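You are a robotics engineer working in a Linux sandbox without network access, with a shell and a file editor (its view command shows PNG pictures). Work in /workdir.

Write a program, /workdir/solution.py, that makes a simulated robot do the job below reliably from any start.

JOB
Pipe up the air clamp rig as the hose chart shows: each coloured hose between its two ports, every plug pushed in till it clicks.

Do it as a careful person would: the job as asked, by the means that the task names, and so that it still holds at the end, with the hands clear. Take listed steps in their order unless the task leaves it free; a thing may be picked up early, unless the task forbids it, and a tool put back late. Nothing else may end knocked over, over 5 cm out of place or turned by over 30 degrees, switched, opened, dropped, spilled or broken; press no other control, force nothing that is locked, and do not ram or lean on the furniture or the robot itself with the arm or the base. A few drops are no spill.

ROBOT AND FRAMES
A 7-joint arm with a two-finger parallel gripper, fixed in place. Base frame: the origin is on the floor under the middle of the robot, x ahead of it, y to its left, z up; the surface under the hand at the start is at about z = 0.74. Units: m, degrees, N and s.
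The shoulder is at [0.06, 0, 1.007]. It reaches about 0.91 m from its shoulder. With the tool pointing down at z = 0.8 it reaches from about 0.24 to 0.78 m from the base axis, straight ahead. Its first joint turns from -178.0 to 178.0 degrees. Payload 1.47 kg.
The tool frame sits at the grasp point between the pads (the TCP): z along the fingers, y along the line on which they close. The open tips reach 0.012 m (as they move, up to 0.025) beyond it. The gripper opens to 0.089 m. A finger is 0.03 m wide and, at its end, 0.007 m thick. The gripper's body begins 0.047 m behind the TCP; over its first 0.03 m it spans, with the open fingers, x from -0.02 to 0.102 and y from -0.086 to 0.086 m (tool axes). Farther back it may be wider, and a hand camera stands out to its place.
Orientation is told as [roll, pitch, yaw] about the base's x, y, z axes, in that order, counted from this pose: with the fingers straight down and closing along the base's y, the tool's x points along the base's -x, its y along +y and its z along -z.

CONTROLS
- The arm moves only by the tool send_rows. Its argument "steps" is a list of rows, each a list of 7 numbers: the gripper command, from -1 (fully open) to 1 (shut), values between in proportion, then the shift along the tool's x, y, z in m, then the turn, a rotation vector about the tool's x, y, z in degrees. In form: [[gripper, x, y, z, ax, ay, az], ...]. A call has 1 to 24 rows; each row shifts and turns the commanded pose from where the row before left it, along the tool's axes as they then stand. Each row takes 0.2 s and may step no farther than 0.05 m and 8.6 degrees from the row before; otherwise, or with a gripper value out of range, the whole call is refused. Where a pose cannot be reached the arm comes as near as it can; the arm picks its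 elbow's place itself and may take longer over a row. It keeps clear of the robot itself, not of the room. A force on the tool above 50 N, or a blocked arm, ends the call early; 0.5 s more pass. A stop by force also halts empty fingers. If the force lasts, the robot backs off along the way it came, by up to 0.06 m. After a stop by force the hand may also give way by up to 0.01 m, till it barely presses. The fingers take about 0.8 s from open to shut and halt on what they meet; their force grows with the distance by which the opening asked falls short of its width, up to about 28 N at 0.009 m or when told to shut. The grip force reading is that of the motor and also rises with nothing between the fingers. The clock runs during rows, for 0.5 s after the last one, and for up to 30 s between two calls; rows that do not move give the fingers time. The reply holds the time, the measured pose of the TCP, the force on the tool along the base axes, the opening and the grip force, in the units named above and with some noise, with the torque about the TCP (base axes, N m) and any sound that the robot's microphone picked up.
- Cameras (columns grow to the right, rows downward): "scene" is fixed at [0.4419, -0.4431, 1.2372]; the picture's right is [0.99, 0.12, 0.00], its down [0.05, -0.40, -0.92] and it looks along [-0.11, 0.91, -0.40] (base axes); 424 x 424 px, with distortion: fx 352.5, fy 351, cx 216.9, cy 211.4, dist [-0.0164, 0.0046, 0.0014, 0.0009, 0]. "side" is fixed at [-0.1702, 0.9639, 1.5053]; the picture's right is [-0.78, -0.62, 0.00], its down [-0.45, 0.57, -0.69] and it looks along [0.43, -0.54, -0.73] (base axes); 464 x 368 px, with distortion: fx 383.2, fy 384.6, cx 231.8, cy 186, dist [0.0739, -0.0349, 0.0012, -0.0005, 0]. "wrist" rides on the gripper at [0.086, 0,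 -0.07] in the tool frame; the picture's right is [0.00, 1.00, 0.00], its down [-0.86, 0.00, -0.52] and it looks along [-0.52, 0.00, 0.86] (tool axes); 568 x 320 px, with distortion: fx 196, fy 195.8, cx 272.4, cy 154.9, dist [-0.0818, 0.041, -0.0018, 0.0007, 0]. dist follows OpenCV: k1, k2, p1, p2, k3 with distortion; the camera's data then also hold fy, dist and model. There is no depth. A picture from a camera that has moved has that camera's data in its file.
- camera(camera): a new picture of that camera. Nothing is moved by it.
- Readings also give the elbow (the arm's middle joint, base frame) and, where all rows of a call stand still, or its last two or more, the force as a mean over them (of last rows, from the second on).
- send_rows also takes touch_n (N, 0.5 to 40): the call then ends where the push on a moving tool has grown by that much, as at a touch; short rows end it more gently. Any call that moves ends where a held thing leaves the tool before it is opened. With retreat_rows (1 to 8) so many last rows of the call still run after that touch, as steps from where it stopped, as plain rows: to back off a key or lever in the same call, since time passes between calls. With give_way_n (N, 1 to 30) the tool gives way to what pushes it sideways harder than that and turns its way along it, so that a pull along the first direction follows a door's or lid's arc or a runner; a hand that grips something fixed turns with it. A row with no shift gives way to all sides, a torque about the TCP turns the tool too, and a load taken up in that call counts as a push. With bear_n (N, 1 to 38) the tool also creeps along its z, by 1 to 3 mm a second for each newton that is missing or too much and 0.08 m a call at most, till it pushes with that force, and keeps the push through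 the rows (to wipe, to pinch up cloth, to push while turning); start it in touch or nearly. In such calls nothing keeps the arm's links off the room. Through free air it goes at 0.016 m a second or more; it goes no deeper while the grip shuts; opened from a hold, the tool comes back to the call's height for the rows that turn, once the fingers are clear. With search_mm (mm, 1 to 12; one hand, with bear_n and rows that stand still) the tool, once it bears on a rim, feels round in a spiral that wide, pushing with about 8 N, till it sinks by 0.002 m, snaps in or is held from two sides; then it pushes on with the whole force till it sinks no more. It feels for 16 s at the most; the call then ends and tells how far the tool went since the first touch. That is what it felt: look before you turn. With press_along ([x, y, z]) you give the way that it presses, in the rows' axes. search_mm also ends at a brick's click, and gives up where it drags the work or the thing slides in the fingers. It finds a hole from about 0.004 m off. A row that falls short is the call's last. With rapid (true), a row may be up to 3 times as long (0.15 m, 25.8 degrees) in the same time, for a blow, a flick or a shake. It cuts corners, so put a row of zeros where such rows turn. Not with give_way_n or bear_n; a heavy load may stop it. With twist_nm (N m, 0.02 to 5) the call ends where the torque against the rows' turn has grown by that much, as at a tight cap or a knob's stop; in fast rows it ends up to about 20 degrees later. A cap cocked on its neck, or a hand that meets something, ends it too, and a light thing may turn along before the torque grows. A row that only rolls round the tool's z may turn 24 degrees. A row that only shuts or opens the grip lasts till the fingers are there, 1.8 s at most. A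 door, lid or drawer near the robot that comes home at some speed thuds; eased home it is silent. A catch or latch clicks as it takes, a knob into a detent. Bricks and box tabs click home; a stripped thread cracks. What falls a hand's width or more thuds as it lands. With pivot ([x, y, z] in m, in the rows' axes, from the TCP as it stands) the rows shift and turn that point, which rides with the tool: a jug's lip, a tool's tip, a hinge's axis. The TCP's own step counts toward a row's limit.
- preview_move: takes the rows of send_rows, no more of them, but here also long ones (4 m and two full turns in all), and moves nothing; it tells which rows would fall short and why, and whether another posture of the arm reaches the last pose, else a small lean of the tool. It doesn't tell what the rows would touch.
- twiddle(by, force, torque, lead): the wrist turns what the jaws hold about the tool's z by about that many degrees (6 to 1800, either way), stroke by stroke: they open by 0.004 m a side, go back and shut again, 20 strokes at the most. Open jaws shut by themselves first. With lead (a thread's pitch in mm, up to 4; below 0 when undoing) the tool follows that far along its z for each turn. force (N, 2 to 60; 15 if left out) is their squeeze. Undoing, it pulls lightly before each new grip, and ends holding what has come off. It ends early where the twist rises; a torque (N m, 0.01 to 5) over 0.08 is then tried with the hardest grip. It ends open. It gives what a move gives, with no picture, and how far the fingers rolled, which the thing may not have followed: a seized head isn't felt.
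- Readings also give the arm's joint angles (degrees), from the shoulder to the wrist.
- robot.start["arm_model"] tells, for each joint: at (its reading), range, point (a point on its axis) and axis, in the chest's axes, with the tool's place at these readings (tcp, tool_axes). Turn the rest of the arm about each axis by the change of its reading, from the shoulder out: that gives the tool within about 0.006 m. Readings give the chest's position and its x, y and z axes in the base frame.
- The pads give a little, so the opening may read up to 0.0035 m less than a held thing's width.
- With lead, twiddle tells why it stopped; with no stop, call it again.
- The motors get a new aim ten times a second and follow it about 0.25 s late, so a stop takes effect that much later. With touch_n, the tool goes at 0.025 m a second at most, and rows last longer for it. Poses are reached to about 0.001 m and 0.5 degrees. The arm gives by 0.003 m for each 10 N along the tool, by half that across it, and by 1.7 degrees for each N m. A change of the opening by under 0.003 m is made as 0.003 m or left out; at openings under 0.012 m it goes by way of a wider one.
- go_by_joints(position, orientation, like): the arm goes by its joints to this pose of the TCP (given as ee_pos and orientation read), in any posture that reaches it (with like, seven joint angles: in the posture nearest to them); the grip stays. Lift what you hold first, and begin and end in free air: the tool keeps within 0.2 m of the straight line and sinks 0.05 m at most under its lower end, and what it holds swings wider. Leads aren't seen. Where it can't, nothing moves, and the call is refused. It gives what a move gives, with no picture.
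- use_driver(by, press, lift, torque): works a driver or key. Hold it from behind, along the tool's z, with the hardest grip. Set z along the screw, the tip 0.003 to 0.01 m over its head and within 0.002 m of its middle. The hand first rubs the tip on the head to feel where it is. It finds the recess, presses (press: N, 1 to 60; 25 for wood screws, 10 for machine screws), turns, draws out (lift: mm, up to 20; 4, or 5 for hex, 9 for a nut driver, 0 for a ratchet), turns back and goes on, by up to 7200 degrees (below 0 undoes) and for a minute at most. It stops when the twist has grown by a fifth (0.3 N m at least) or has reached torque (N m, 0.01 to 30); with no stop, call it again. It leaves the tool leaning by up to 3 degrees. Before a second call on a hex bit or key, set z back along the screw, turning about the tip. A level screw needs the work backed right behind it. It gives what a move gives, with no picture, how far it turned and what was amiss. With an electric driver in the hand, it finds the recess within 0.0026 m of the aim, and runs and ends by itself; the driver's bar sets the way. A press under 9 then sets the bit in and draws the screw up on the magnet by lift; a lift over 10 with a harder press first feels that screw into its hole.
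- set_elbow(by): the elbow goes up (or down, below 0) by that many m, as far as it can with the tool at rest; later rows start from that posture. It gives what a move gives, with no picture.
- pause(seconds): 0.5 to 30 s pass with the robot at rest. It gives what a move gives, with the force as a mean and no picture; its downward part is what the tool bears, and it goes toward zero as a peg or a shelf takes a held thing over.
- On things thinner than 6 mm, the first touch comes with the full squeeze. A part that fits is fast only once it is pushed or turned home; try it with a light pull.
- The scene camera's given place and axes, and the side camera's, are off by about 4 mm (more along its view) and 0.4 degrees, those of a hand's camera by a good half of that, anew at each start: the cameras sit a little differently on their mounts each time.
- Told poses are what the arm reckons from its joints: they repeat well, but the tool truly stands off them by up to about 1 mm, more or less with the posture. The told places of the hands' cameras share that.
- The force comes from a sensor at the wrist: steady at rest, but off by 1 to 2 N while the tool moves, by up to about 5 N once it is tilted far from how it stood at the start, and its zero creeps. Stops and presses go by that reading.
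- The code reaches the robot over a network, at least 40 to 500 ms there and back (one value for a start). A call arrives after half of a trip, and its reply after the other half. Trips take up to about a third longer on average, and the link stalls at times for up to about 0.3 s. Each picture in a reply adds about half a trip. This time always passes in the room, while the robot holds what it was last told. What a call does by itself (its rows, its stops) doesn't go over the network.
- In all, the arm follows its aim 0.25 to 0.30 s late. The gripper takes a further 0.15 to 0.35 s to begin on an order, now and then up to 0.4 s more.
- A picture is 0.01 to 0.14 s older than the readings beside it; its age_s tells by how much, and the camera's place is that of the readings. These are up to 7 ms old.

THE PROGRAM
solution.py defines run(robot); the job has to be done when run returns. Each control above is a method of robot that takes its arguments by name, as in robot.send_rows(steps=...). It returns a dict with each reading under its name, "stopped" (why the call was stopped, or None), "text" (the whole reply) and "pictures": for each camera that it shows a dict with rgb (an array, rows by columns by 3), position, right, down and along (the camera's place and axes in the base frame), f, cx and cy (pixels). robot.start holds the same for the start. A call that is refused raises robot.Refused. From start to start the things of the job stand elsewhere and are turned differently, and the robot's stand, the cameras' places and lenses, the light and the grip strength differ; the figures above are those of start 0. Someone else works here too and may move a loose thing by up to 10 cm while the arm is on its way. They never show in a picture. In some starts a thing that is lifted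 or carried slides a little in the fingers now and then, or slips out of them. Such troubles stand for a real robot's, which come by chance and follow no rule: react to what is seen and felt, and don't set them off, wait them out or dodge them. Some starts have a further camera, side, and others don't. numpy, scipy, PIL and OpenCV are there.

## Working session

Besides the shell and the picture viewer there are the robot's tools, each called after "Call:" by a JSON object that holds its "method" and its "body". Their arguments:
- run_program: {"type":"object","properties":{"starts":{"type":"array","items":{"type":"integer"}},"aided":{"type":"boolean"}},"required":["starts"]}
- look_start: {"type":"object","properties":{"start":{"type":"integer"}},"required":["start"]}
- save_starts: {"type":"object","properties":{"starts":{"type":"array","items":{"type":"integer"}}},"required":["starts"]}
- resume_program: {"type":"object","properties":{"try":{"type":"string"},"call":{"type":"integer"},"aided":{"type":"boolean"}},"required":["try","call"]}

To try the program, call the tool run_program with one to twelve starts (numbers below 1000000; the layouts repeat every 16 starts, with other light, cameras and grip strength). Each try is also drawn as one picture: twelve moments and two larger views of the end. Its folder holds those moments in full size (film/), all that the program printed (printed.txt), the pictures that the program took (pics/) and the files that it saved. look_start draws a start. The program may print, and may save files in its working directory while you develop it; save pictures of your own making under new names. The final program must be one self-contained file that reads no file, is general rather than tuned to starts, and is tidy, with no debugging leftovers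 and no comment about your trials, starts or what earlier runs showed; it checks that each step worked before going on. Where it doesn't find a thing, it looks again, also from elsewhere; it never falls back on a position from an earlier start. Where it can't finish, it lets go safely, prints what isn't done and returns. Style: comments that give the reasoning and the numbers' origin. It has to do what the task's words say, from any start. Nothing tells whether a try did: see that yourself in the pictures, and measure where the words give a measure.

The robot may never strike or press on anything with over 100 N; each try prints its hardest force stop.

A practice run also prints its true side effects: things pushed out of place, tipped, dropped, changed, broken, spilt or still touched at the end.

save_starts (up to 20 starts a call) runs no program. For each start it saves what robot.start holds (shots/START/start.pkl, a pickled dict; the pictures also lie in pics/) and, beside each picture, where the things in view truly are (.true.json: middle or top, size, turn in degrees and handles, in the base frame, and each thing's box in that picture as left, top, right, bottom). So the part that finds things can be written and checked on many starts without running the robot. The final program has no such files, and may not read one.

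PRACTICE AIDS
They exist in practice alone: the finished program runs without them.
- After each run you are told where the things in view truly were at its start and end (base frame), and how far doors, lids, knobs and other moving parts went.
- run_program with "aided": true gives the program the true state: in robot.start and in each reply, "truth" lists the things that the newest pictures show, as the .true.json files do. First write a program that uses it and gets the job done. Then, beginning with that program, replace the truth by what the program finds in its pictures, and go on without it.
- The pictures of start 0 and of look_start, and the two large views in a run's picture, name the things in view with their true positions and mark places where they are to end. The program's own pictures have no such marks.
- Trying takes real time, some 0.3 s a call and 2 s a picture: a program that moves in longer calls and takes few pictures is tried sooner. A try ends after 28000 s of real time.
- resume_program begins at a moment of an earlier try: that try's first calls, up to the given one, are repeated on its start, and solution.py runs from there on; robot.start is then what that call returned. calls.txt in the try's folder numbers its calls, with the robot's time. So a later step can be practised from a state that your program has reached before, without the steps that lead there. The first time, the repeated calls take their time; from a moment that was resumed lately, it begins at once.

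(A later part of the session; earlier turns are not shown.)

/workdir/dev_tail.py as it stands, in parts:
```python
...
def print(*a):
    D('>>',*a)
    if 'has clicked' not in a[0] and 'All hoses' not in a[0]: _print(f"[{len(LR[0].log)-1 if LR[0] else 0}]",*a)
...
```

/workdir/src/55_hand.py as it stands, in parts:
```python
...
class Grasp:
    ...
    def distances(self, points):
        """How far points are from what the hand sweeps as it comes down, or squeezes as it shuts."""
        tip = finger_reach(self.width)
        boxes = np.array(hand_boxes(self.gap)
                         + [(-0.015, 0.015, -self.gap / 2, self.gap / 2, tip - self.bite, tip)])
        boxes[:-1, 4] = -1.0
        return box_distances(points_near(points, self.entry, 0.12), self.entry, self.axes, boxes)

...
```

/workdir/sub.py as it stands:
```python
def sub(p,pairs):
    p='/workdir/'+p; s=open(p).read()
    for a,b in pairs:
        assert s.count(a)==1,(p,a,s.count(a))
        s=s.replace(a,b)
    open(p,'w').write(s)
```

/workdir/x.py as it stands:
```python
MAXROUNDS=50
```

```bash
cd /workdir && sed -n 181,400p src/57_scene.py
```

```text
            yaw = rig.yaw - 370.0 * side * (width - SLACK_WIDTH)
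            cost += self.prospect(Plug(colour, pos, yaw), last) + 10.0 * (width < 0.04)
        return cost

    def port_for(self, plug):
        """Which of its hose's free ports a plug is for: left to left, so that no loop forms."""
        mates = self.mates(plug)
        rest = mates[0].pos if mates else self.lines[plug.colour].mean(0)
        right = np.cross(plug.axis + sum(mate.axis for mate in mates), UP)
        return self.free[plug.colour][0 if (rest - plug.pos) @ right > 0 else -1]

    @remembered
    def tube_grasps(self, colour):
        """Grasps on a hose's tube, 12 mm apart, each facing more or less towards the rig and
        with the cost of what it has to push aside or take along."""
        line, cloud, grasps = self.lines[colour], self.clouds[colour], []
        taken = np.zeros(len(line), bool)
        for k, point in enumerate(line):
            if taken[k] or any(np.linalg.norm(point - pos) < 0.031 for pos in self.known(colour)):
                continue
            away = np.linalg.norm(line - point, axis=1)
            taken |= away < 0.012
            # Only a straight piece will do: at a crossing or a tight bend the heading is unsure.
            piece = (line[away < 0.02] - line[away < 0.02].mean(0))[:, :2]
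            spread, directions = np.linalg.eigh(piece.T @ piece)
            if len(piece) < 6 or spread[1] < 12 * spread[0]:
                continue
            yaw = self.rig.yaw + (bearing(directions[:, 1]) - self.rig.yaw + 90.0) % 180.0 - 90.0
            # The cloud is too tall, so the tube is taken to lie at its foot.
            foot = np.percentile(cloud[np.linalg.norm(cloud - point, axis=1) < 0.02, 2], 10)
            centre = np.r_[point[:2], max(foot, self.rig.bench + TUBE_RADIUS)]
            hoses, ways = np.vstack([self.others(colour), line[away > 0.03]]), []
            for slack in (0.006, 0.003, 0.011):
                grasp = Grasp(self.rig, centre, TUBE_RADIUS, yaw, slack)
                # A second tube would be pinched as well, and seldom comes along.
                ways.append((500.0 * abs(slack - 0.006) + 3.0 * self.crowding(grasp, hoses)
                             + 40.0 * (grasp.enclosed(hoses) > 0), grasp))
            grasps.append(min(ways, key=lambda way: way[0]))
        return [(cost, grasp) for cost, grasp in grasps if np.isfinite(cost)]

    def raised_leg(self, colour, grasp):
        """If a grasp is on the leg that comes down from a seated plug, the level vector to it
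        from where the tube leaves that plug; else None."""
        for end in self.ends[colour]:
            leg = grasp.centre - end + 0.025 * self.rig.inward
            if np.all(np.abs(self.rig.axes @ leg) < [0.045, 0.145, PORT_HEIGHT - 0.008]):
                return leg * [1, 1, 0]
        return None

    def leeway(self, grasp, way):
        """How far the hand can go along a heading. A finished hose is stiff in its own plane: it
        gives by 20 mm, which is as far as the fingers stand out from their middle."""
        arches = np.vstack([self.lines[name] for name in COLOURS if not self.free[name]]
                           + [grasp.centre + heading(way)])
        ahead, aside = ((arches - grasp.centre) @ heading(way + turn) for turn in (0.0, 90.0))
        return max(ahead[(np.abs(aside) < 0.008) & (ahead > -0.008)].min(), 0.02)

    def drawing(self, colour, grasp, shift, turn):
        """The cost of drawing a hose along by a shift and a turn, and the winding for it."""
        end = Grasp(self.rig, grasp.centre + shift, grasp.width / 2, grasp.yaw + turn, 0.0,
                    grasp.roll, grasp.pitch)
        cost, winding = min(
            (self.effort(max(self.swing(grasp, winding), self.swing(end, winding)), winding),
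             winding) for winding in (0, -1))
        return cost / 2 + 0.1 * self.crowding(end, self.others(colour)), winding

    def prospect(self, plug, port):
        """What it would cost to take a plug to its port if it were laid there."""
        # It won't land just there, so the fingers get 12 mm a side to spare.
        grasp = Grasp(self.rig, plug.pos, SLEEVE_RADIUS, plug.yaw, 0.012)
        hoses = self.others(plug.colour)
        crowding = self.crowding(grasp, hoses) + self.covering(plug, hoses)
        # Without a route, it would have to be drawn once more.
        return (min(self.route(grasp, port)[0], 20.0) + min(0.3 * crowding, 25.0)
                + self.fences(plug, port)
                + 20.0 * ramp(self.rig.distance(plug.pos + TIP * plug.axis), 0.015, 0.0))

    def strain(self, colour, hold, tail, end):
        """The cost of leaving a hose held at one place, with tail metres of it running on to its
        plug at another. It is springy: drawn out far from a seated end, its U opens and throws
        the plug off the bench."""
        # The bench's front edge runs 0.31 m before the ports.
        depth = -self.rig.local(np.array([hold, end]))[:, 1]
        if not self.ends[colour]:
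            return 200.0 * np.maximum(depth - [0.28, 0.22], 0.0).sum()
        taut = np.linalg.norm(hold - self.ends[colour][0]) - 0.75 * (HOSE_LENGTH - tail)
        return 400.0 * np.maximum(np.r_[depth - [0.23, 0.17], taut], 0.0).sum()

    def swings(self, plug, grasp, leg):
        """The move from a hold on the raised leg that leaves a seated plug. That can only be
        swung about it. If that is the way the U's spring pulls its loose end, the end follows
        and goes half as far again."""
        width = (plug.pos - grasp.centre + leg) @ self.rig.along
        # 10 degrees inside the tangent, the leg stays slack.
        way = bearing(leg) + 100.0 * np.sign(SLACK_WIDTH * np.sign(width) - width)
        shift = min(0.03, self.leeway(grasp, way)) * heading(way)
        pos = plug.pos + 1.5 * (shift @ self.rig.along) * self.rig.along
        yield 15.0 + 30.0 * ramp(np.linalg.norm(leg), 0.06, 0.03), shift, 0.0, pos

    def tows(self, plug, grasp):
        """The moves from a hold on the loose part of a hose: each with its cost, the hand's shift
        and turn, and where the plug is expected after it."""
        lever = (plug.pos - grasp.centre) * [1, 1, 0]
        tail, back = np.linalg.norm(lever), bearing(-lever)
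        # Held near the plug, the hose steers it. From farther back on its leg it can tow or
        # shove it, and from elsewhere at best stir it. Its spring takes some of that back.
        ways, turns, follows, cost = range(-150, 181, 30), [0.0], 0.8, 40.0 * tail
        if tail > 0.18 or lever @ plug.axis < 0.8 * tail:
            ways, follows, cost = (0, 50, -50), 0.4, cost + 25.0
        elif tail > 0.1:
            ways = (0, 25, -25, 180, 160, -160)
        elif tail < 0.06:
            # Facing straight away from the shoulder, a plug can be taken in either winding. It
            # is turned 10 degrees past that, as its hose turns it back a little.
            facing = self.arm.azimuth(plug.pos) - plug.yaw
            turns.append(float(np.clip(facing + 10.0 * np.sign(facing), -70.0, 70.0)))
        for way, turn in itertools.product(ways, turns):
            for far in np.unique(np.minimum([0.04, 0.06, 0.09], self.leeway(grasp, back + way))):
                shift = far * heading(back + way)
                pos = grasp.centre + follows * shift - tail * heading(back + turn)
                strain = self.strain(plug.colour, grasp.centre + shift, tail, pos)
                yield cost + strain + 10.0 * far + abs(way) / 60.0, shift, turn, pos

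    def shifts(self, plug):
        """Ways to draw a plug that can't go to its port to where it can, by its sleeve or its
        tube: each with its cost, grasp, shift, turn and winding."""
        colour, port, level = plug.colour, self.port_for(plug), self.rig.bench + SLEEVE_RADIUS
        holds = [(2.0 + cost, grasp) for cost, grasp in self.tube_grasps(colour)]
        if plug in self.loose[colour]:
            # A hose that is taken along springs back when the fingers open.
            holds += [(cost + min(taken_along, 6.0), grasp)
                      for cost, taken_along, grasp in self.plug_grasps(plug)
                      if cost < 25.0 and np.isfinite(self.drawing(colour, grasp, 0.0, 0.0)[0])][:1]
        for cost, grasp in holds:
            leg = self.raised_leg(colour, grasp)
            moves = self.tows(plug, grasp) if leg is None else self.swings(plug, grasp, leg)
            for extra, shift, turn, pos in moves:
                effort, winding = self.drawing(colour, grasp, shift, turn)
                if np.isfinite(effort):
                    then = self.prospect(Plug(colour, np.r_[pos[:2], level], plug.yaw + turn), port)
                    yield cost + extra + effort + then, grasp, shift, turn, winding

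    def fetches(self, end):
        """Ways to bring back a hose that runs off the bench's front edge: its tube is lifted
        there and swung in towards its free port, so that the tail comes round in a U."""
        rig = self.rig
        side = self.side(end.colour) or np.sign(PORT_ALONG[self.port_for(end)]
                                                - rig.local(end.pos)[0])
        shift = 0.1 * rig.inward + 0.1 * side * rig.along + 0.06 * UP
        for cost, grasp in self.tube_grasps(end.colour):
            turn = float(np.clip(wrap(rig.yaw - 60.0 * side - end.yaw), -130.0, 130.0))
            effort, winding = self.drawing(end.colour, grasp, shift, turn)
            away = np.linalg.norm(grasp.centre - end.pos)
            yield cost + effort + 200.0 * abs(away - 0.04), grasp, shift, turn, winding

    def headroom(self, colour, start, goal, yaws):
        """The least height of the TCP at which the hand and a held plug pass over everything
        from start to goal, by 8 mm."""
        points = np.vstack([self.solid, self.others(colour) + TUBE_RADIUS * UP])
        boxes = np.array(hand_boxes(0.03) + [(-0.037, 0.03, -0.008, 0.008, 0.0, 0.027)])
        height = self.rig.bench
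        for share in np.linspace(0, 1, int(np.linalg.norm(goal - start) / 0.015) + 2):
            pos, yaw = start + share * (goal - start), yaws[0] + share * (yaws[1] - yaws[0])
            near = points_near(points, pos, 0.14)
            local = ((near - pos) @ tool_axes(yaw))[:, None, :2]
            under = np.maximum(boxes[:, 0:4:2] - local, local - boxes[:, 1:4:2]).max(-1) < 0.006
            height = np.max((near[:, 2:] + boxes[:, 5] + 0.008)[under], initial=height)
        return height
```

```bash
cd /workdir && cat src/60_job.py; cat dev_tail.py
```

```text
# ---------------------------------------------------------------------------------- the job

PARTED = 0.024  # an opening that frees a plug and still fits between its neighbours
CLEAR = 0.15  # a height of the TCP over the bench at which the tips pass over all hoses

Push = collections.namedtuple("Push", "pos axes force travel")


class Job:
    """The steps of the job, and what is known of its progress."""

    def __init__(self, robot):
        self.robot = robot
        self.arm = Arm(robot)
        self.mount = np.zeros(6)  # the wrist camera's error, as View takes it
        self.rig = None
        self.chart = {}  # port: colour, as it should be
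        self.filled = {}  # port: colour, where a plug is in the bore
        self.clicked = set()  # those of them that are home
        self.presses = collections.Counter()  # port: how often its plug was pressed once more
        self.tried = []  # where grasps have failed
        self.rounds = 0
        self.idle = 0  # rounds since the last click
        self.dice = np.random.default_rng(0)
        self.rest = None  # where to lay down what the hand holds

    def look(self):
        return View(self.robot.camera(camera="wrist")["pictures"]["wrist"], self.arm, self.mount)

    def travel(self, pos, yaw, pitch=0.0):
        """Goes to a place in free air, facing as near to yaw as is easy."""
        arm = self.arm
        if abs(arm.reply["joint angles"][4]) > 8.0:  # joint 5 rests at 0 with the elbow upright
            arm.straighten(arm.yaw)
        arm.move(pos, arm.easy_yaw(pos, yaw), pitch=pitch)

    def look_from(self, pos, yaw, pitch=0.0):
        self.travel(pos, yaw + 360.0 * self.arm.winding, pitch)
        return self.look()

    def find_rig(self):
        """Sweeps round the robot, from where the hand stands, till the row of collars shows."""
        first = self.arm.azimuth(self.arm.pos)
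        spots = []
        for radius, height in ((0.44, 0.27), (0.52, 0.24), (0.34, 0.30)):
            for turn in (0, -25, 25, -50, 50, -80, 80):
                azimuth = float(np.clip(first + turn, -130.0, 130.0))
                pos = self.arm.shoulder * [1, 1, 0] + radius * heading(azimuth)
                view = self.look_from(pos + (BENCH_ABOUT + height) * UP, azimuth)
                spots += collar_spots(view, BENCH_ABOUT + PORT_HEIGHT)
                rig, met = match_rig(spots, BENCH_ABOUT)
                if met.sum() >= 8:  # the ports' spacing is uneven, so that can't be chance
                    return rig
        raise GiveUp("the rig was not found")

    def calibrate(self):
        """Fits the rig and the camera's mount to the bores, seen from near at several angles.
        True if they are met to within a pixel."""
        rig, sightings = self.rig, []
        # Turned and pitched views tell the mount's error from the rig's place.
        stations = ((0.27, -0.10, 0, 0), (0.12, -0.10, 0, 0), (0.10, -0.09, -40, 0),
                    (0.0, -0.09, 0, 12), (-0.03, -0.09, 0, -15), (-0.10, -0.09, -35, 0),
                    (-0.25, -0.09, 25, 0), (-0.22, -0.10, 0, 0))
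        for along, inward, turn, pitch in stations:
            view = self.look_from(rig.point(along, inward, 0.125), rig.yaw + turn, pitch)
            for port, mouth in enumerate(rig.ports):
                if unit(mouth - view.pos) @ rig.inward > 0.5:  # within 60 degrees of head on
                    pixel = find_bore(view, rig, port, 0.014)
                    if pixel is not None:
                        sightings.append((view, port, pixel))
        self.arm.shift(0.1 * UP)
        if len(sightings) < 15:  # three readings for each of the ten unknowns
            return False
        self.rig, self.mount, miss = fit_rig(rig, sightings)
        return miss < 1.0

    def find_chart(self):
        """Reads the chart behind the rig, from more places till two readings agree."""
        rig, readings = self.rig, []
        for along, inward, up in ((0.0, 0.0, 0.3), (0.06, 0.03, 0.3), (-0.07, 0.0, 0.28),
                                  (0.13, 0.0, 0.3), (0.03, -0.06, 0.28), (-0.14, 0.02, 0.31),
                                  (0.2, 0.02, 0.31), (0.0, 0.05, 0.32)):
            reading = read_chart(self.look_from(rig.point(along, inward, up), rig.yaw, -42.0), rig)
            if reading is not None and reading in readings:
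                return dict(enumerate(reading))
            readings.append(reading)
        raise GiveUp("the chart can't be read")

    def survey(self, earlier=()):
        """Looks over the bench from two rows of places, from two others if given earlier views,
        and checks the plugs that are in. The places lie so that three or more see each spot."""
        rig, arm = self.rig, self.arm
        if earlier:
            stations = [(along, -0.25, 0.2) for along in (-0.42, -0.22, 0.0, 0.22, 0.44)]
            stations += [(along, -0.09, 0.17) for along in (0.44, 0.29, 0.15, 0.0, -0.15, -0.32)]
        else:
            stations = [(along, -0.16, 0.17) for along in (-0.32, -0.16, 0.0, 0.16, 0.32)]
            stations += [(along, -0.05, 0.15) for along in (0.36, 0.22, 0.07, -0.08, -0.24)]
        first = np.argmin([np.linalg.norm(rig.point(*place) - arm.pos) for place in stations])
        views = list(earlier) + [self.look_from(rig.point(*place), rig.yaw)
                                 for place in stations[first:] + stations[:first]]
        for port in list(self.filled):
            if sum(find_bore(view, rig, port, 0.003) is not None for view in views) > 1:
                print(f"The {self.filled.pop(port)} plug is not in {PORT_NAMES[port]}.")
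                self.clicked.discard(port)
            # Two presses that found a plug home count for more than its picture.
            elif self.presses[port] < 2 and sticks_out(self.filled[port], views, rig, port):
                self.clicked.discard(port)
        return Scene(views, rig, arm, self.chart, self.filled)

    def hover(self, grasp, winding):
        """Brings the hand over a grasp in that winding, well above the rig. Returns its yaw."""
        rig, arm = self.rig, self.arm
        yaw = grasp.yaw + 360.0 * winding
        if abs(yaw - arm.yaw) > 150.0:
            # A large turn of the hand is made where its camera sweeps clear of the chart.
            place = rig.point(np.clip(rig.local(grasp.pos)[0], -0.2, 0.3), -0.12, 0.2)
            self.travel(place, arm.yaw)
            arm.straighten(np.clip(yaw, arm.azimuth(place) - 335.0, arm.azimuth(place) - 25.0))
        over = grasp.pos * [1, 1, 0] + (rig.bench + CLEAR) * UP - 0.03 * heading(yaw)
        azimuth, radius = arm.azimuth(over), np.linalg.norm((over - arm.shoulder)[:2])
        if yaw > azimuth - 12.0 and radius < 0.53:
            # This near, the upper arm leans back, and a swing to the right would run joint 1
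            # into its stop. Begun farther out, the swing takes the elbow round the front.
            outside = over + (0.53 - radius) * heading(azimuth)
            self.travel(outside, yaw)
            arm.move(outside, azimuth + 10.0)
            arm.move(over, yaw, grasp.roll)
        else:
            self.travel(over, yaw)
        return yaw

    def look_closely(self, scene, plug, grasp, yaw):
        """Fits a plug anew from three places close over it."""
        ahead, aside = heading(yaw), heading(yaw + 90.0)
        places = [plug.pos + 0.04 * side * aside - 0.025 * ahead + 0.1 * UP for side in (1, -1)]
        places.append(plug.pos - 0.005 * ahead + 0.085 * UP)
        height = max(scene.headroom(plug.colour, place, places[2], (yaw, yaw)) for place in places)
        views = []
        for place in places:
            self.arm.move(np.r_[place[:2], max(place[2], height)], yaw, grasp.roll, grasp.pitch)
            views.append(self.look())
        found, met = plug.fitted(views, self.rig)
        # The survey is good to 2 mm, so more than 8 means that it has been moved or mistaken.
        if met < 0.55 or np.linalg.norm(found.pos - plug.pos) > 0.008:
            raise Setback(f"the {plug.colour} plug is not where it was")
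        return found

    def take(self, grasp, yaw):
        """Comes down on a grasp along the fingers, shuts them and checks what they hold."""
        arm = self.arm
        arm.set_gap(grasp.gap)
        above = max(arm.pos[2] - grasp.pos[2], 0.04) / -grasp.down[2]
        pose = (yaw, grasp.roll, grasp.pitch)
        if not arm.move(grasp.entry - above * grasp.down, *pose):
            raise Setback("the arm doesn't reach the grasp")
        arm.move(grasp.entry, *pose, touch_n=5)
        # The tips may stop on the bench itself, but a tube under them leaves them 5 mm short.
        if np.linalg.norm(arm.pos - grasp.entry) > 0.0025:
            raise Setback("something is under the fingers")
        if np.any(grasp.entry != grasp.pos):
            if not arm.move(np.r_[grasp.pos[:2], arm.pos[2]], *pose, touch_n=6):
                raise Setback("something is behind the fingers")
        arm.set_gap(0.0)
        if arm.gap < grasp.width - 0.003:  # the pads give by up to that much
            raise Setback(f"the fingers shut to {1000 * arm.gap:.1f} mm")
        self.rest = (grasp.pos - 0.008 * grasp.down, *pose)

    def carry(self, pos, *pose):
        """Moves with a hose in hand, gently enough to notice if it catches or slips out."""
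        width = self.arm.gap
        there = self.arm.move(pos, *pose, touch_n=5)
        if self.arm.gap < width - 0.003:
            self.rest = None
            raise Setback("the hose slipped out")
        if not there:
            raise Setback("the hose has caught on something" if self.arm.reply["stopped"]
                          else "the arm can't carry it there")

    def let_go(self):
        """Lays down what the hand holds, opens it and lifts it; True if it is clear then."""
        arm = self.arm
        if self.rest is not None:
            pos, *pose = self.rest
            height = max(arm.pos[2], pos[2])
            # A stem that may be in a bore comes out straight first.
            if self.rig.local(arm.pos)[1] > -0.06 and arm.pos[2] > pos[2] + 0.01:
                arm.shift(-0.02 * self.rig.inward, touch_n=8)
            if arm.move(np.r_[pos[:2], height], *pose, touch_n=5):
                arm.move(pos, *pose, touch_n=5)
            else:
                arm.shift((pos[2] - arm.pos[2]) * UP, touch_n=5)
        self.rest = None
        arm.set_gap(PARTED)
        return self.withdraw()

    def withdraw(self):
        """Lifts the open hand out from among the hoses; False if one keeps holding on to it.

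        A finished hose is stiff in its own plane. If it presses on a finger, friction takes it
        up with the hand, and as it swings up it draws tight and kinks. So the hand gives way to
        any drag, which lets the hose fall, before it goes on."""
        rig, arm = self.rig, self.arm
        for _ in range(10):
            before, (along, inward, up) = arm.force, rig.local(arm.pos)
            # Under 0.11 m, a sideways move could brush a seated plug with the tips.
            if up < 0.11:
                arm.shift((up - 0.115) / -arm.axes[2, 2] * arm.axes[:, 2], touch_n=3)
            elif arm.move(rig.point(along, min(inward, -0.05), max(up, CLEAR)), touch_n=3):
                return True
            drag = arm.force - before
            if arm.reply["stopped"] and np.linalg.norm(drag) > 1.5:
                arm.shift(0.02 * unit(drag), touch_n=6)
        return not arm.reply["stopped"]

    def push(self, tare, first, enough):
        """Pushes towards a port in steps till it clicks, the force is 41 N or enough(force,
        travel since the first touch) says so. Then it takes the force off, and tells how it ended.

        The arm gives by 0.4 mm a newton, and nearly as much sideways and down, which would jam
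        the stem. So each step yields to the force across the bore, and adds as much to the aim's
        lead across it as the 5 N of that step will bend the arm."""
        arm, inward = self.arm, self.rig.inward
        across = np.eye(3) - np.outer(inward, inward)
        arm.heard, aim, step, touches = "", arm.pos, first * inward, []
        while True:
            went = arm.nudge(step)
            aim, force = aim + step, arm.force - tare
            push = -force @ inward
            touches += [arm.pos @ inward] * int(push > 2.5)
            end = Push(arm.pos, arm.axes, push, np.ptp(touches or [0.0]))
            if not went or arm.clicked or push > 41.0 or enough(push, end.travel):
                arm.nudge(arm.pos - aim if went else -0.003 * inward)
                return end
            step = (min(0.003, (45.0 - push) * 0.0004) * inward
                    + across @ (0.0005 * force + 5.0 / max(push, 15.0) * (aim - arm.pos)))

    def bring(self, scene, plug, hold, port, yaw, roll):
        """Carries the held plug in front of its port and measures there how it lies in the
        fingers. Returns the place of the port's mouth."""
        rig, arm, mouth = self.rig, self.arm, self.rig.ports[port]
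        pose = (yaw, roll, hold.pitch)
        # A tip that lies under the rig has to come out backwards before it can rise.
        under = rig.local(plug.pos + TIP * plug.axis)[1] + 0.006
        if under > 0.0:
            back = min(under / max(plug.axis @ rig.inward, 0.5), 0.06) * heading(plug.yaw)
            self.carry(arm.pos - back + 0.003 * UP, arm.yaw, arm.roll, arm.pitch)
        # From one of these places to the next, what lies behind the tip moves by some 12 pixels.
        places = [hold.aim(mouth - back * rig.inward + up * UP, pose, rig.inward)
                  for back, up in ((0.07, 0.006), (0.043, 0.0), (0.024, 0.0))]
        height = max(places[0][2], scene.headroom(plug.colour, arm.pos, places[0], (arm.yaw, yaw)))
        self.carry(np.r_[arm.pos[:2], height], arm.yaw, arm.roll, arm.pitch)
        self.carry(np.r_[places[0][:2], height], *pose)
        views = []
        for place in places:
            self.carry(place, *pose)
            views.append(self.look())
        if not hold.see(views):
            raise Setback("the plug's nut doesn't show where it should")
        # Seen from here, the bore also corrects the arm's own error. Its height rests as much
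        # on the camera's mount as on that, so half of the change is taken.
        bore = find_bore(views[-1], rig, port, 0.004)
        if bore is None:
            return mouth
        return mouth + (views[-1].on_plane(bore, mouth, rig.inward) - mouth) * [1.0, 1.0, 0.5]

    def plug_in(self, hold, mouth, yaw, roll):
        """Feels the held plug into the bore before it and pushes it on; True if it clicks.

        The collar's face stops the tip dead. In a bore it is 7 mm deep before the force is 15 N,
        and home at 14 mm. Past 17 mm the plug is sliding back in the fingers, which would soon
        meet the collar."""
        arm, inward = self.arm, self.rig.inward
        pose = (yaw, roll, hold.pitch)

        def depth():
            return (arm.pos + arm.axes @ tip - mouth) @ inward

        def stuck(force, travel):
            return force > 15.0 and (depth() < 0.0055 or travel < 0.001)

        for _ in range(10):
            if not hold.fit:
                raise Setback("the plug has shifted in the fingers")
            # The aim is 0.4 mm high, as the first newtons of the push bend the arm down.
            self.carry(hold.aim(mouth - 0.005 * inward + 0.0004 * UP, pose, inward), *pose)
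            tip, tare = hold.best_tip(arm.axes, inward), arm.force
            end = self.push(tare, 0.01, lambda *felt: depth() > 0.017 or stuck(*felt))
            if not arm.clicked and end.force < 2.5:
                raise Setback("the plug doesn't reach the port")
            if arm.clicked or depth() > 0.015:
                return arm.clicked
            if stuck(end.force, end.travel):
                # A stem that has jammed early in its bore holds on against a light pull.
                arm.nudge(-0.003 * inward)
                if (arm.force - tare) @ inward < 3.0:
                    hold.missed(end.pos, end.axes, mouth, inward)
                    arm.nudge(-0.003 * inward)
                    continue
            # With the load off, the wrist has straightened, and the stem goes in more easily.
            self.push(tare, 0.003, lambda *felt: depth() > 0.017)
            return arm.clicked
        raise Setback("the plug doesn't find the bore")

    def pipe(self, scene, plug, port, grasp, route):
        """Takes one plug to its port."""
        winding = route[1]
        plug = self.look_closely(scene, plug, grasp, self.hover(grasp, winding))
        _, grasp, route = scene.plug_grasp(plug, port)
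        if grasp is None or route[1] != winding:
            raise Setback(f"the {plug.colour} plug can't be taken as planned")
        self.take(grasp, grasp.yaw + 360.0 * winding)
        if self.arm.gap > grasp.width + 0.0015:
            raise Setback("the fingers hold more than the plug")
        hold = Hold(plug, self.arm, np.linalg.norm(grasp.entry - grasp.pos))
        yaw, roll = self.rig.yaw + 360.0 * winding, route[2]
        mouth = self.bring(scene, plug, hold, port, yaw, roll)
        self.filled[port] = plug.colour
        clicked = self.plug_in(hold, mouth, yaw, roll)
        self.rest = None
        self.note(port, clicked)

    def press_home(self, scene, port):
        """Pushes on a plug that is in its bore but hasn't clicked. The fingers close loosely
        round the tube and bear on the sleeve's back, so that nothing can slide."""
        rig, arm = self.rig, self.arm
        _, winding, roll = scene.route(None, port)
        # Home, the sleeve's taper ends 32 mm before the mouth; out by 14 mm, it is still clear
        # of pads that are 30 mm wide.
        grasp = Grasp(rig, rig.ports[port] - 0.063 * rig.inward - 0.004 * UP, 0.004, rig.yaw,
                      0.011, roll)
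        pose = (self.hover(grasp, winding), roll)
        arm.set_gap(grasp.gap)
        arm.move(grasp.pos - 0.06 * grasp.down, *pose)
        if not arm.move(grasp.pos, *pose, touch_n=5):
            raise Setback(f"something is in the way at {PORT_NAMES[port]}")
        arm.set_gap(grasp.width)
        self.presses[port] += 1
        end = self.push(arm.force, 0.003, lambda *felt: rig.local(arm.pos)[1] > -0.043)
        # With the plug home, the taper stops the TCP 46 mm before the mouth; short of its catch,
        # 51 mm before it. So one whose click went unheard is known as well.
        self.note(port, arm.clicked or -0.048 < rig.local(end.pos)[1] < -0.043)

    def note(self, port, clicked):
        """Books a push at a port."""
        if not clicked:
            raise Setback(f"no click at {PORT_NAMES[port]}")
        self.clicked.add(port)
        self.idle = -1
        print(f"The {self.chart[port]} hose has clicked into {PORT_NAMES[port]}.")

    def draw(self, grasp, shift, turn, winding):
        """Takes a hose and draws it along: at the shift's height, or else low enough for its
        plug to pass under others."""
        yaw, lean = self.hover(grasp, winding), (grasp.roll, grasp.pitch)
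        self.take(grasp, yaw)
        self.rest = None
        # 6 mm up, the tips pass over the tubes that lie on the bench.
        self.carry(grasp.pos + (shift[2] + 0.006) * UP, yaw, *lean)
        self.carry(grasp.pos + shift + 0.006 * UP, yaw + turn, *lean)
        if shift[2] > 0.0:  # set it down rather than drop it
            self.arm.shift(-0.7 * shift[2] * UP, touch_n=3)

    def options(self, scene):
        """All that could be done next, as (cost, place of the hold, function that does it). What
        only moves a hose comes second, and is worked out only if nothing cheap takes one home."""
        ways = [(0.0, self.rig.ports[port], self.press_home, scene, port)
                for port in self.filled if port not in self.clicked]
        draws = []
        for end in filter(None, map(scene.last_seen, scene.lacks)):
            off_bench = self.rig.local(end.pos)[1] < -0.26  # within 50 mm of the edge
            draws.append((25.0, scene.fetches(end) if off_bench else scene.shifts(end)))
        for plug in itertools.chain(*scene.loose.values()):
            port = scene.port_for(plug)
            later = scene.aftermath(plug, port)
            draws.append((later + 15.0, scene.shifts(plug)))
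            cost, grasp, route = scene.plug_grasp(plug, port)
            if grasp is not None:
                ways.append((later + cost + scene.fences(plug, port), grasp.pos, self.pipe,
                             scene, plug, port, grasp, route))
        if all(cost + self.grudge(place) > 28.0 for cost, place, *_ in ways):
            # How a hose follows is hard to foresee. The longer nothing comes of it, the more
            # the choice is left to chance, so that it can't go round in circles.
            ways += [(extra + cost + self.dice.uniform(0.0, 3.0 * self.idle), grasp.pos, self.draw,
                      grasp, *way) for extra, some in draws for cost, grasp, *way in some]
        return [(cost + self.grudge(place), place, functools.partial(*action))
                for cost, place, *action in ways if np.isfinite(cost)]

    def choose(self, scene):
        """The cheapest option. Before a dear one, it looks from more places."""
        options = self.options(scene)
        if all(cost > (28.0 if scene.lacks else 50.0) for cost, _, _ in options):
            options = self.options(self.survey(scene.views))
        if not options:
            raise GiveUp("no hold is to be had on the remaining hoses")
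        return min(options, key=lambda option: option[0])

    def grudge(self, pos):
        """The added cost of a grasp at a place where others have come to nothing."""
        return 12.0 * sum(np.linalg.norm(pos - place) < 0.015 for place in self.tried)

    def step(self):
        """Looks over the bench and does the next thing; False if nothing is left to do."""
        scene = self.survey()
        if len(self.clicked) == len(self.chart):
            return False
        if self.rounds == 80 or self.idle == 25:  # ten would do if nothing went wrong
            raise GiveUp("more tries don't help")
        _, place, action = self.choose(scene)
        try:
            action()
        except Setback as setback:
            print(f"Trying again: {setback}.")
            self.tried.append(place)
        if not self.let_go():
            raise GiveUp("a hose holds on to the hand")
        return True

    def work(self):
        """Does the whole job, or raises GiveUp."""
        for _ in range(3):
            self.rig = self.find_rig()
            if self.calibrate():
                break
        else:
            raise GiveUp("the ports can't be made out")
        self.chart = self.find_chart()
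        self.arm.set_gap(PARTED)
        while self.step():
            self.rounds += 1
            self.idle += 1

    def finish(self):
        """Leaves the hand open, empty and well above the work."""
        if self.arm.grip > 0.8:
            self.let_go()
        self.arm.shift(0.08 * UP, touch_n=5)


def run(robot):
    job = Job(robot)
    try:
        job.work()
        print("All hoses are piped up as the chart shows.")
    except (GiveUp, robot.Refused) as reason:
        missing = [name for port, name in enumerate(PORT_NAMES) if port not in job.clicked]
        print(f"Not finished: {reason}. Still to be plugged: {', '.join(missing)}.")
    finally:
        job.finish()
import pickle, traceback, time as _time
class Logged:
    def __init__(s, robot):
        s.r = robot; s.start = robot.start; s.Refused = robot.Refused; s.log = [('start', {}, s.strip(robot.start))]
    def strip(s, r):
        r = dict(r); r['pictures'] = {c: {k: v for k, v in p.items() if k != 'rgb'} for c, p in r.get('pictures', {}).items()}
        return r
    def __getattr__(s, name):
        def call(**k):
            try:
                r = getattr(s.r, name)(**k)
            except s.Refused as e:
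                s.log.append((name, k, {'refused': str(e)})); D('REFUSED', name, e); raise
            s.log.append((name, k, s.strip(r))); return r
        return call
LR=[None]; DBG=[]; EV=[]; _print=print
import resource
def D(*a):
    DBG.append(f"[{len(LR[0].log)-1 if LR[0] else 0}] "+' '.join(str(x) for x in a))
    if LR[0]: open('dbg.txt','a').write(DBG[-1]+'\n')
def _dump(): pickle.dump(LR[0].log, open('log.pkl', 'wb')); pickle.dump(EV, open('ev.pkl', 'wb'))
MAXROUNDS=int(globals().get('MAXROUNDS',99))
class Enough(BaseException): pass
def print(*a):
    D('>>',*a)
    if 'has clicked' not in a[0] and 'All hoses' not in a[0]: _print(f"[{len(LR[0].log)-1 if LR[0] else 0}]",*a)
def L(rig,p): return (rig.local(p)*1e3).round().astype(int).tolist()
def PL(rig,p): return f"{p.colour} {L(rig,p.pos)} y{wrap(p.yaw-rig.yaw):.0f} r{p.rise:.0f}"
def GR(rig,g): return f"{L(rig,g.pos)} y{wrap(g.yaw-rig.yaw):.0f} ro{g.roll:.0f} p{g.pitch:.0f} gap{g.gap*1e3:.0f} bite{g.bite*1e3:.1f} in{np.linalg.norm(g.entry-g.pos)*1e3:.0f}"
def _wrap(cls,name,before=None,after=None):
    if not hasattr(cls,name): return
    f=getattr(cls,name)
    @functools.wraps(f)
    def g(s,*a,**k):
        if before: before(s,*a,**k)
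        r=f(s,*a,**k)
        if after: after(s,r,*a,**k)
        return r
    setattr(cls,name,g)
def _truth(s):
    if not LR[0]: return []
    for n,k,r in reversed(LR[0].log):
        if 'truth' in r:
            t=r['truth']; t=t['things'] if isinstance(t,dict) else t; out=[]
            for x in t:
                if x['name'].endswith('hose plug'):
                    p=Plug(x['name'].split()[0],x['centre'],x['yaw']+90,x['tilt']-90); p.pos=p.pos-0.0075*p.axis; out.append(p)
            return out
    return []
def _near(s,p,colour):
    t=[q for q in _truth(s) if q.colour==colour]
    return min(t,key=lambda q:np.linalg.norm(q.pos-p)) if t else None
def _surveyed(s,r,*a,**k):
    EV.append(('survey',len(LR[0].log)-1,len(r.views),dict(s.filled)))
    _dump()
    D('SURVEY',f"t={s.arm.reply['time']:.0f} mem={resource.getrusage(0).ru_maxrss//1000} cpu={_time.process_time():.0f}",' | '.join(PL(s.rig,p) for c in COLOURS for p in r.loose[c]),'MISSING',[c for c in COLOURS if len(r.loose[c])+len(r.ends[c])<2])
    if sum(e[0]=='survey' for e in EV)>MAXROUNDS: raise Enough()
def _closely(s,r,scene,plug,*a):
    q=_near(s,r.pos,r.colour)
    D('  close',PL(s.rig,r),'moved',(s.rig.axes@(r.pos-plug.pos)*1e3).round(1),*(('ERR',(s.rig.axes@(r.pos-q.pos)*1e3).round(1),round(wrap(r.yaw-q.yaw)),round(r.rise-q.rise)) if q else ()))
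def _seen(h,r,views):
    v=views[-1]; m=np.average(h.middles,axis=0,weights=h.weights)
    q=min(_truth(None),key=lambda q:np.linalg.norm(q.pos-v.tool_pos),default=None)
    D('  hold',r,(m*1e3).round(1),'rise %.1f'%h.rise,*(('TRUE',((q.pos-v.tool_pos)@v.tool_axes*1e3).round(1),round(np.degrees(np.arcsin(-q.axis@v.tool_axes[:,2])))) if q else ()))
_wrap(Job,'calibrate',after=lambda s,r:(EV.append(('calib',np.r_[s.rig.origin,s.rig.yaw],s.mount)),D('fine',s.rig.origin.round(4),round(s.rig.yaw,2),(s.mount*1e3).round(1))))
_wrap(Job,'survey',after=_surveyed)
_wrap(Job,'options',after=lambda s,r,scene:D('  options',[(o[2].args[1].colour,o[2].args[2],round(float(o[0]),1)) for o in r if o[2].func.__name__=='pipe'],'best %.1f'%min([o[0] for o in r]+[999])))
_wrap(Job,'pipe',before=lambda s,scene,plug,port,grasp,route:D('PIPE',PL(s.rig,plug),'->',PORT_NAMES[port],np.round(route,1).tolist()))
_wrap(Job,'draw',before=lambda s,grasp,shift,turn,w:(D('DRAW',GR(s.rig,grasp),(s.rig.axes@shift*1e3).round(),round(turn),w),_print('draw',end=' ')))
_wrap(Job,'look_closely',after=_closely)
_wrap(Job,'take',before=lambda s,g,y:D('  take',GR(s.rig,g)),after=lambda s,r,g,y:D('  taken gap',s.arm.gap,(s.rig.axes@(s.arm.pos-g.pos)*1e3).round(1),'j5',s.arm.reply['joint angles'][4]))
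_wrap(Hold,'see',after=_seen)
_push=Job.push
def push(s,tare,first,enough):
    import sys as _s
    l=_s._getframe(1).f_locals; i=len(LR[0].log); r=_push(s,tare,first,enough); rig=s.rig
    off=((s.arm.axes@l['tip'])@rig.inward-rig.local(l['mouth'])[1]) if 'tip' in l else 0
    t=' '.join(f"{(rig.local(np.array(x['ee_pos']))[1]+off)*1e3:.1f}@{-(np.array(x.get('mean force',x['wrist_force']))-tare)@rig.inward:.0f}" for n,k,x in LR[0].log[i:-1])
    D('  poke tip' if 'tip' in l else '  press',*([(l['tip']*1e3).round(1),'pitch %.1f'%l['pose'][2]] if 'tip' in l else []),t,s.arm.heard); return r
Job.push=push
_wrap(Job,'bring',after=lambda s,r,sc,pl,h,port,*a:D('  bore',(s.rig.axes@(r-s.rig.ports[port])*1e3).round(1)))
_wrap(Job,'find_chart',after=lambda s,r:D('chart',''.join(c[0] if c!='black' else 'k' for c in r.values())))
if 'PRESET' in globals():
    _init=Job.__init__
    def _pi(s,r): _init(s,r); s.filled=dict(PRESET); s.clicked=set(PRESET)
    Job.__init__=_pi
    Job.find_rig=lambda s:Rig(*CAL[:4])
    def _cal(s): s.mount=np.array(CAL[4:]); EV.append(('calib',np.array(CAL[:4]),s.mount)); return True
    Job.calibrate=_cal
    Job.find_chart=lambda s:('FIRST' in globals() and FIRST(s)) or dict(enumerate("red blue blue red yellow green black green yellow black".split()))
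_run = run
def run(robot):
    lr = LR[0] = Logged(robot); DBG.clear(); EV.clear(); t=_time.time()
    try:
        _run(lr)
    except Enough: pass
    except Exception:
        _print(traceback.format_exc()); D(traceback.format_exc())
    finally:
        _print('clicks',sum('has clicked' in x for x in DBG),'pokes',sum('poke tip' in x for x in DBG),'real',round(_time.time()-t))
        _dump()
```

```bash
cd /workdir && python3 - <<'E'
from sub import sub
sub('src/55_hand.py',[('"""How far points are from what the hand sweeps as it comes down, or squeezes as it shuts."""','"""How far points are from what the hand sweeps as it sinks, or squeezes as it shuts."""')])
E
awk 'length>100{print FILENAME": "FNR": "length}' src/*.py; ./build.sh x.py && python3 -c "import solution; print('ok')"; python3 -m pyflakes final.py 2>/dev/null
```

```text
ok
```

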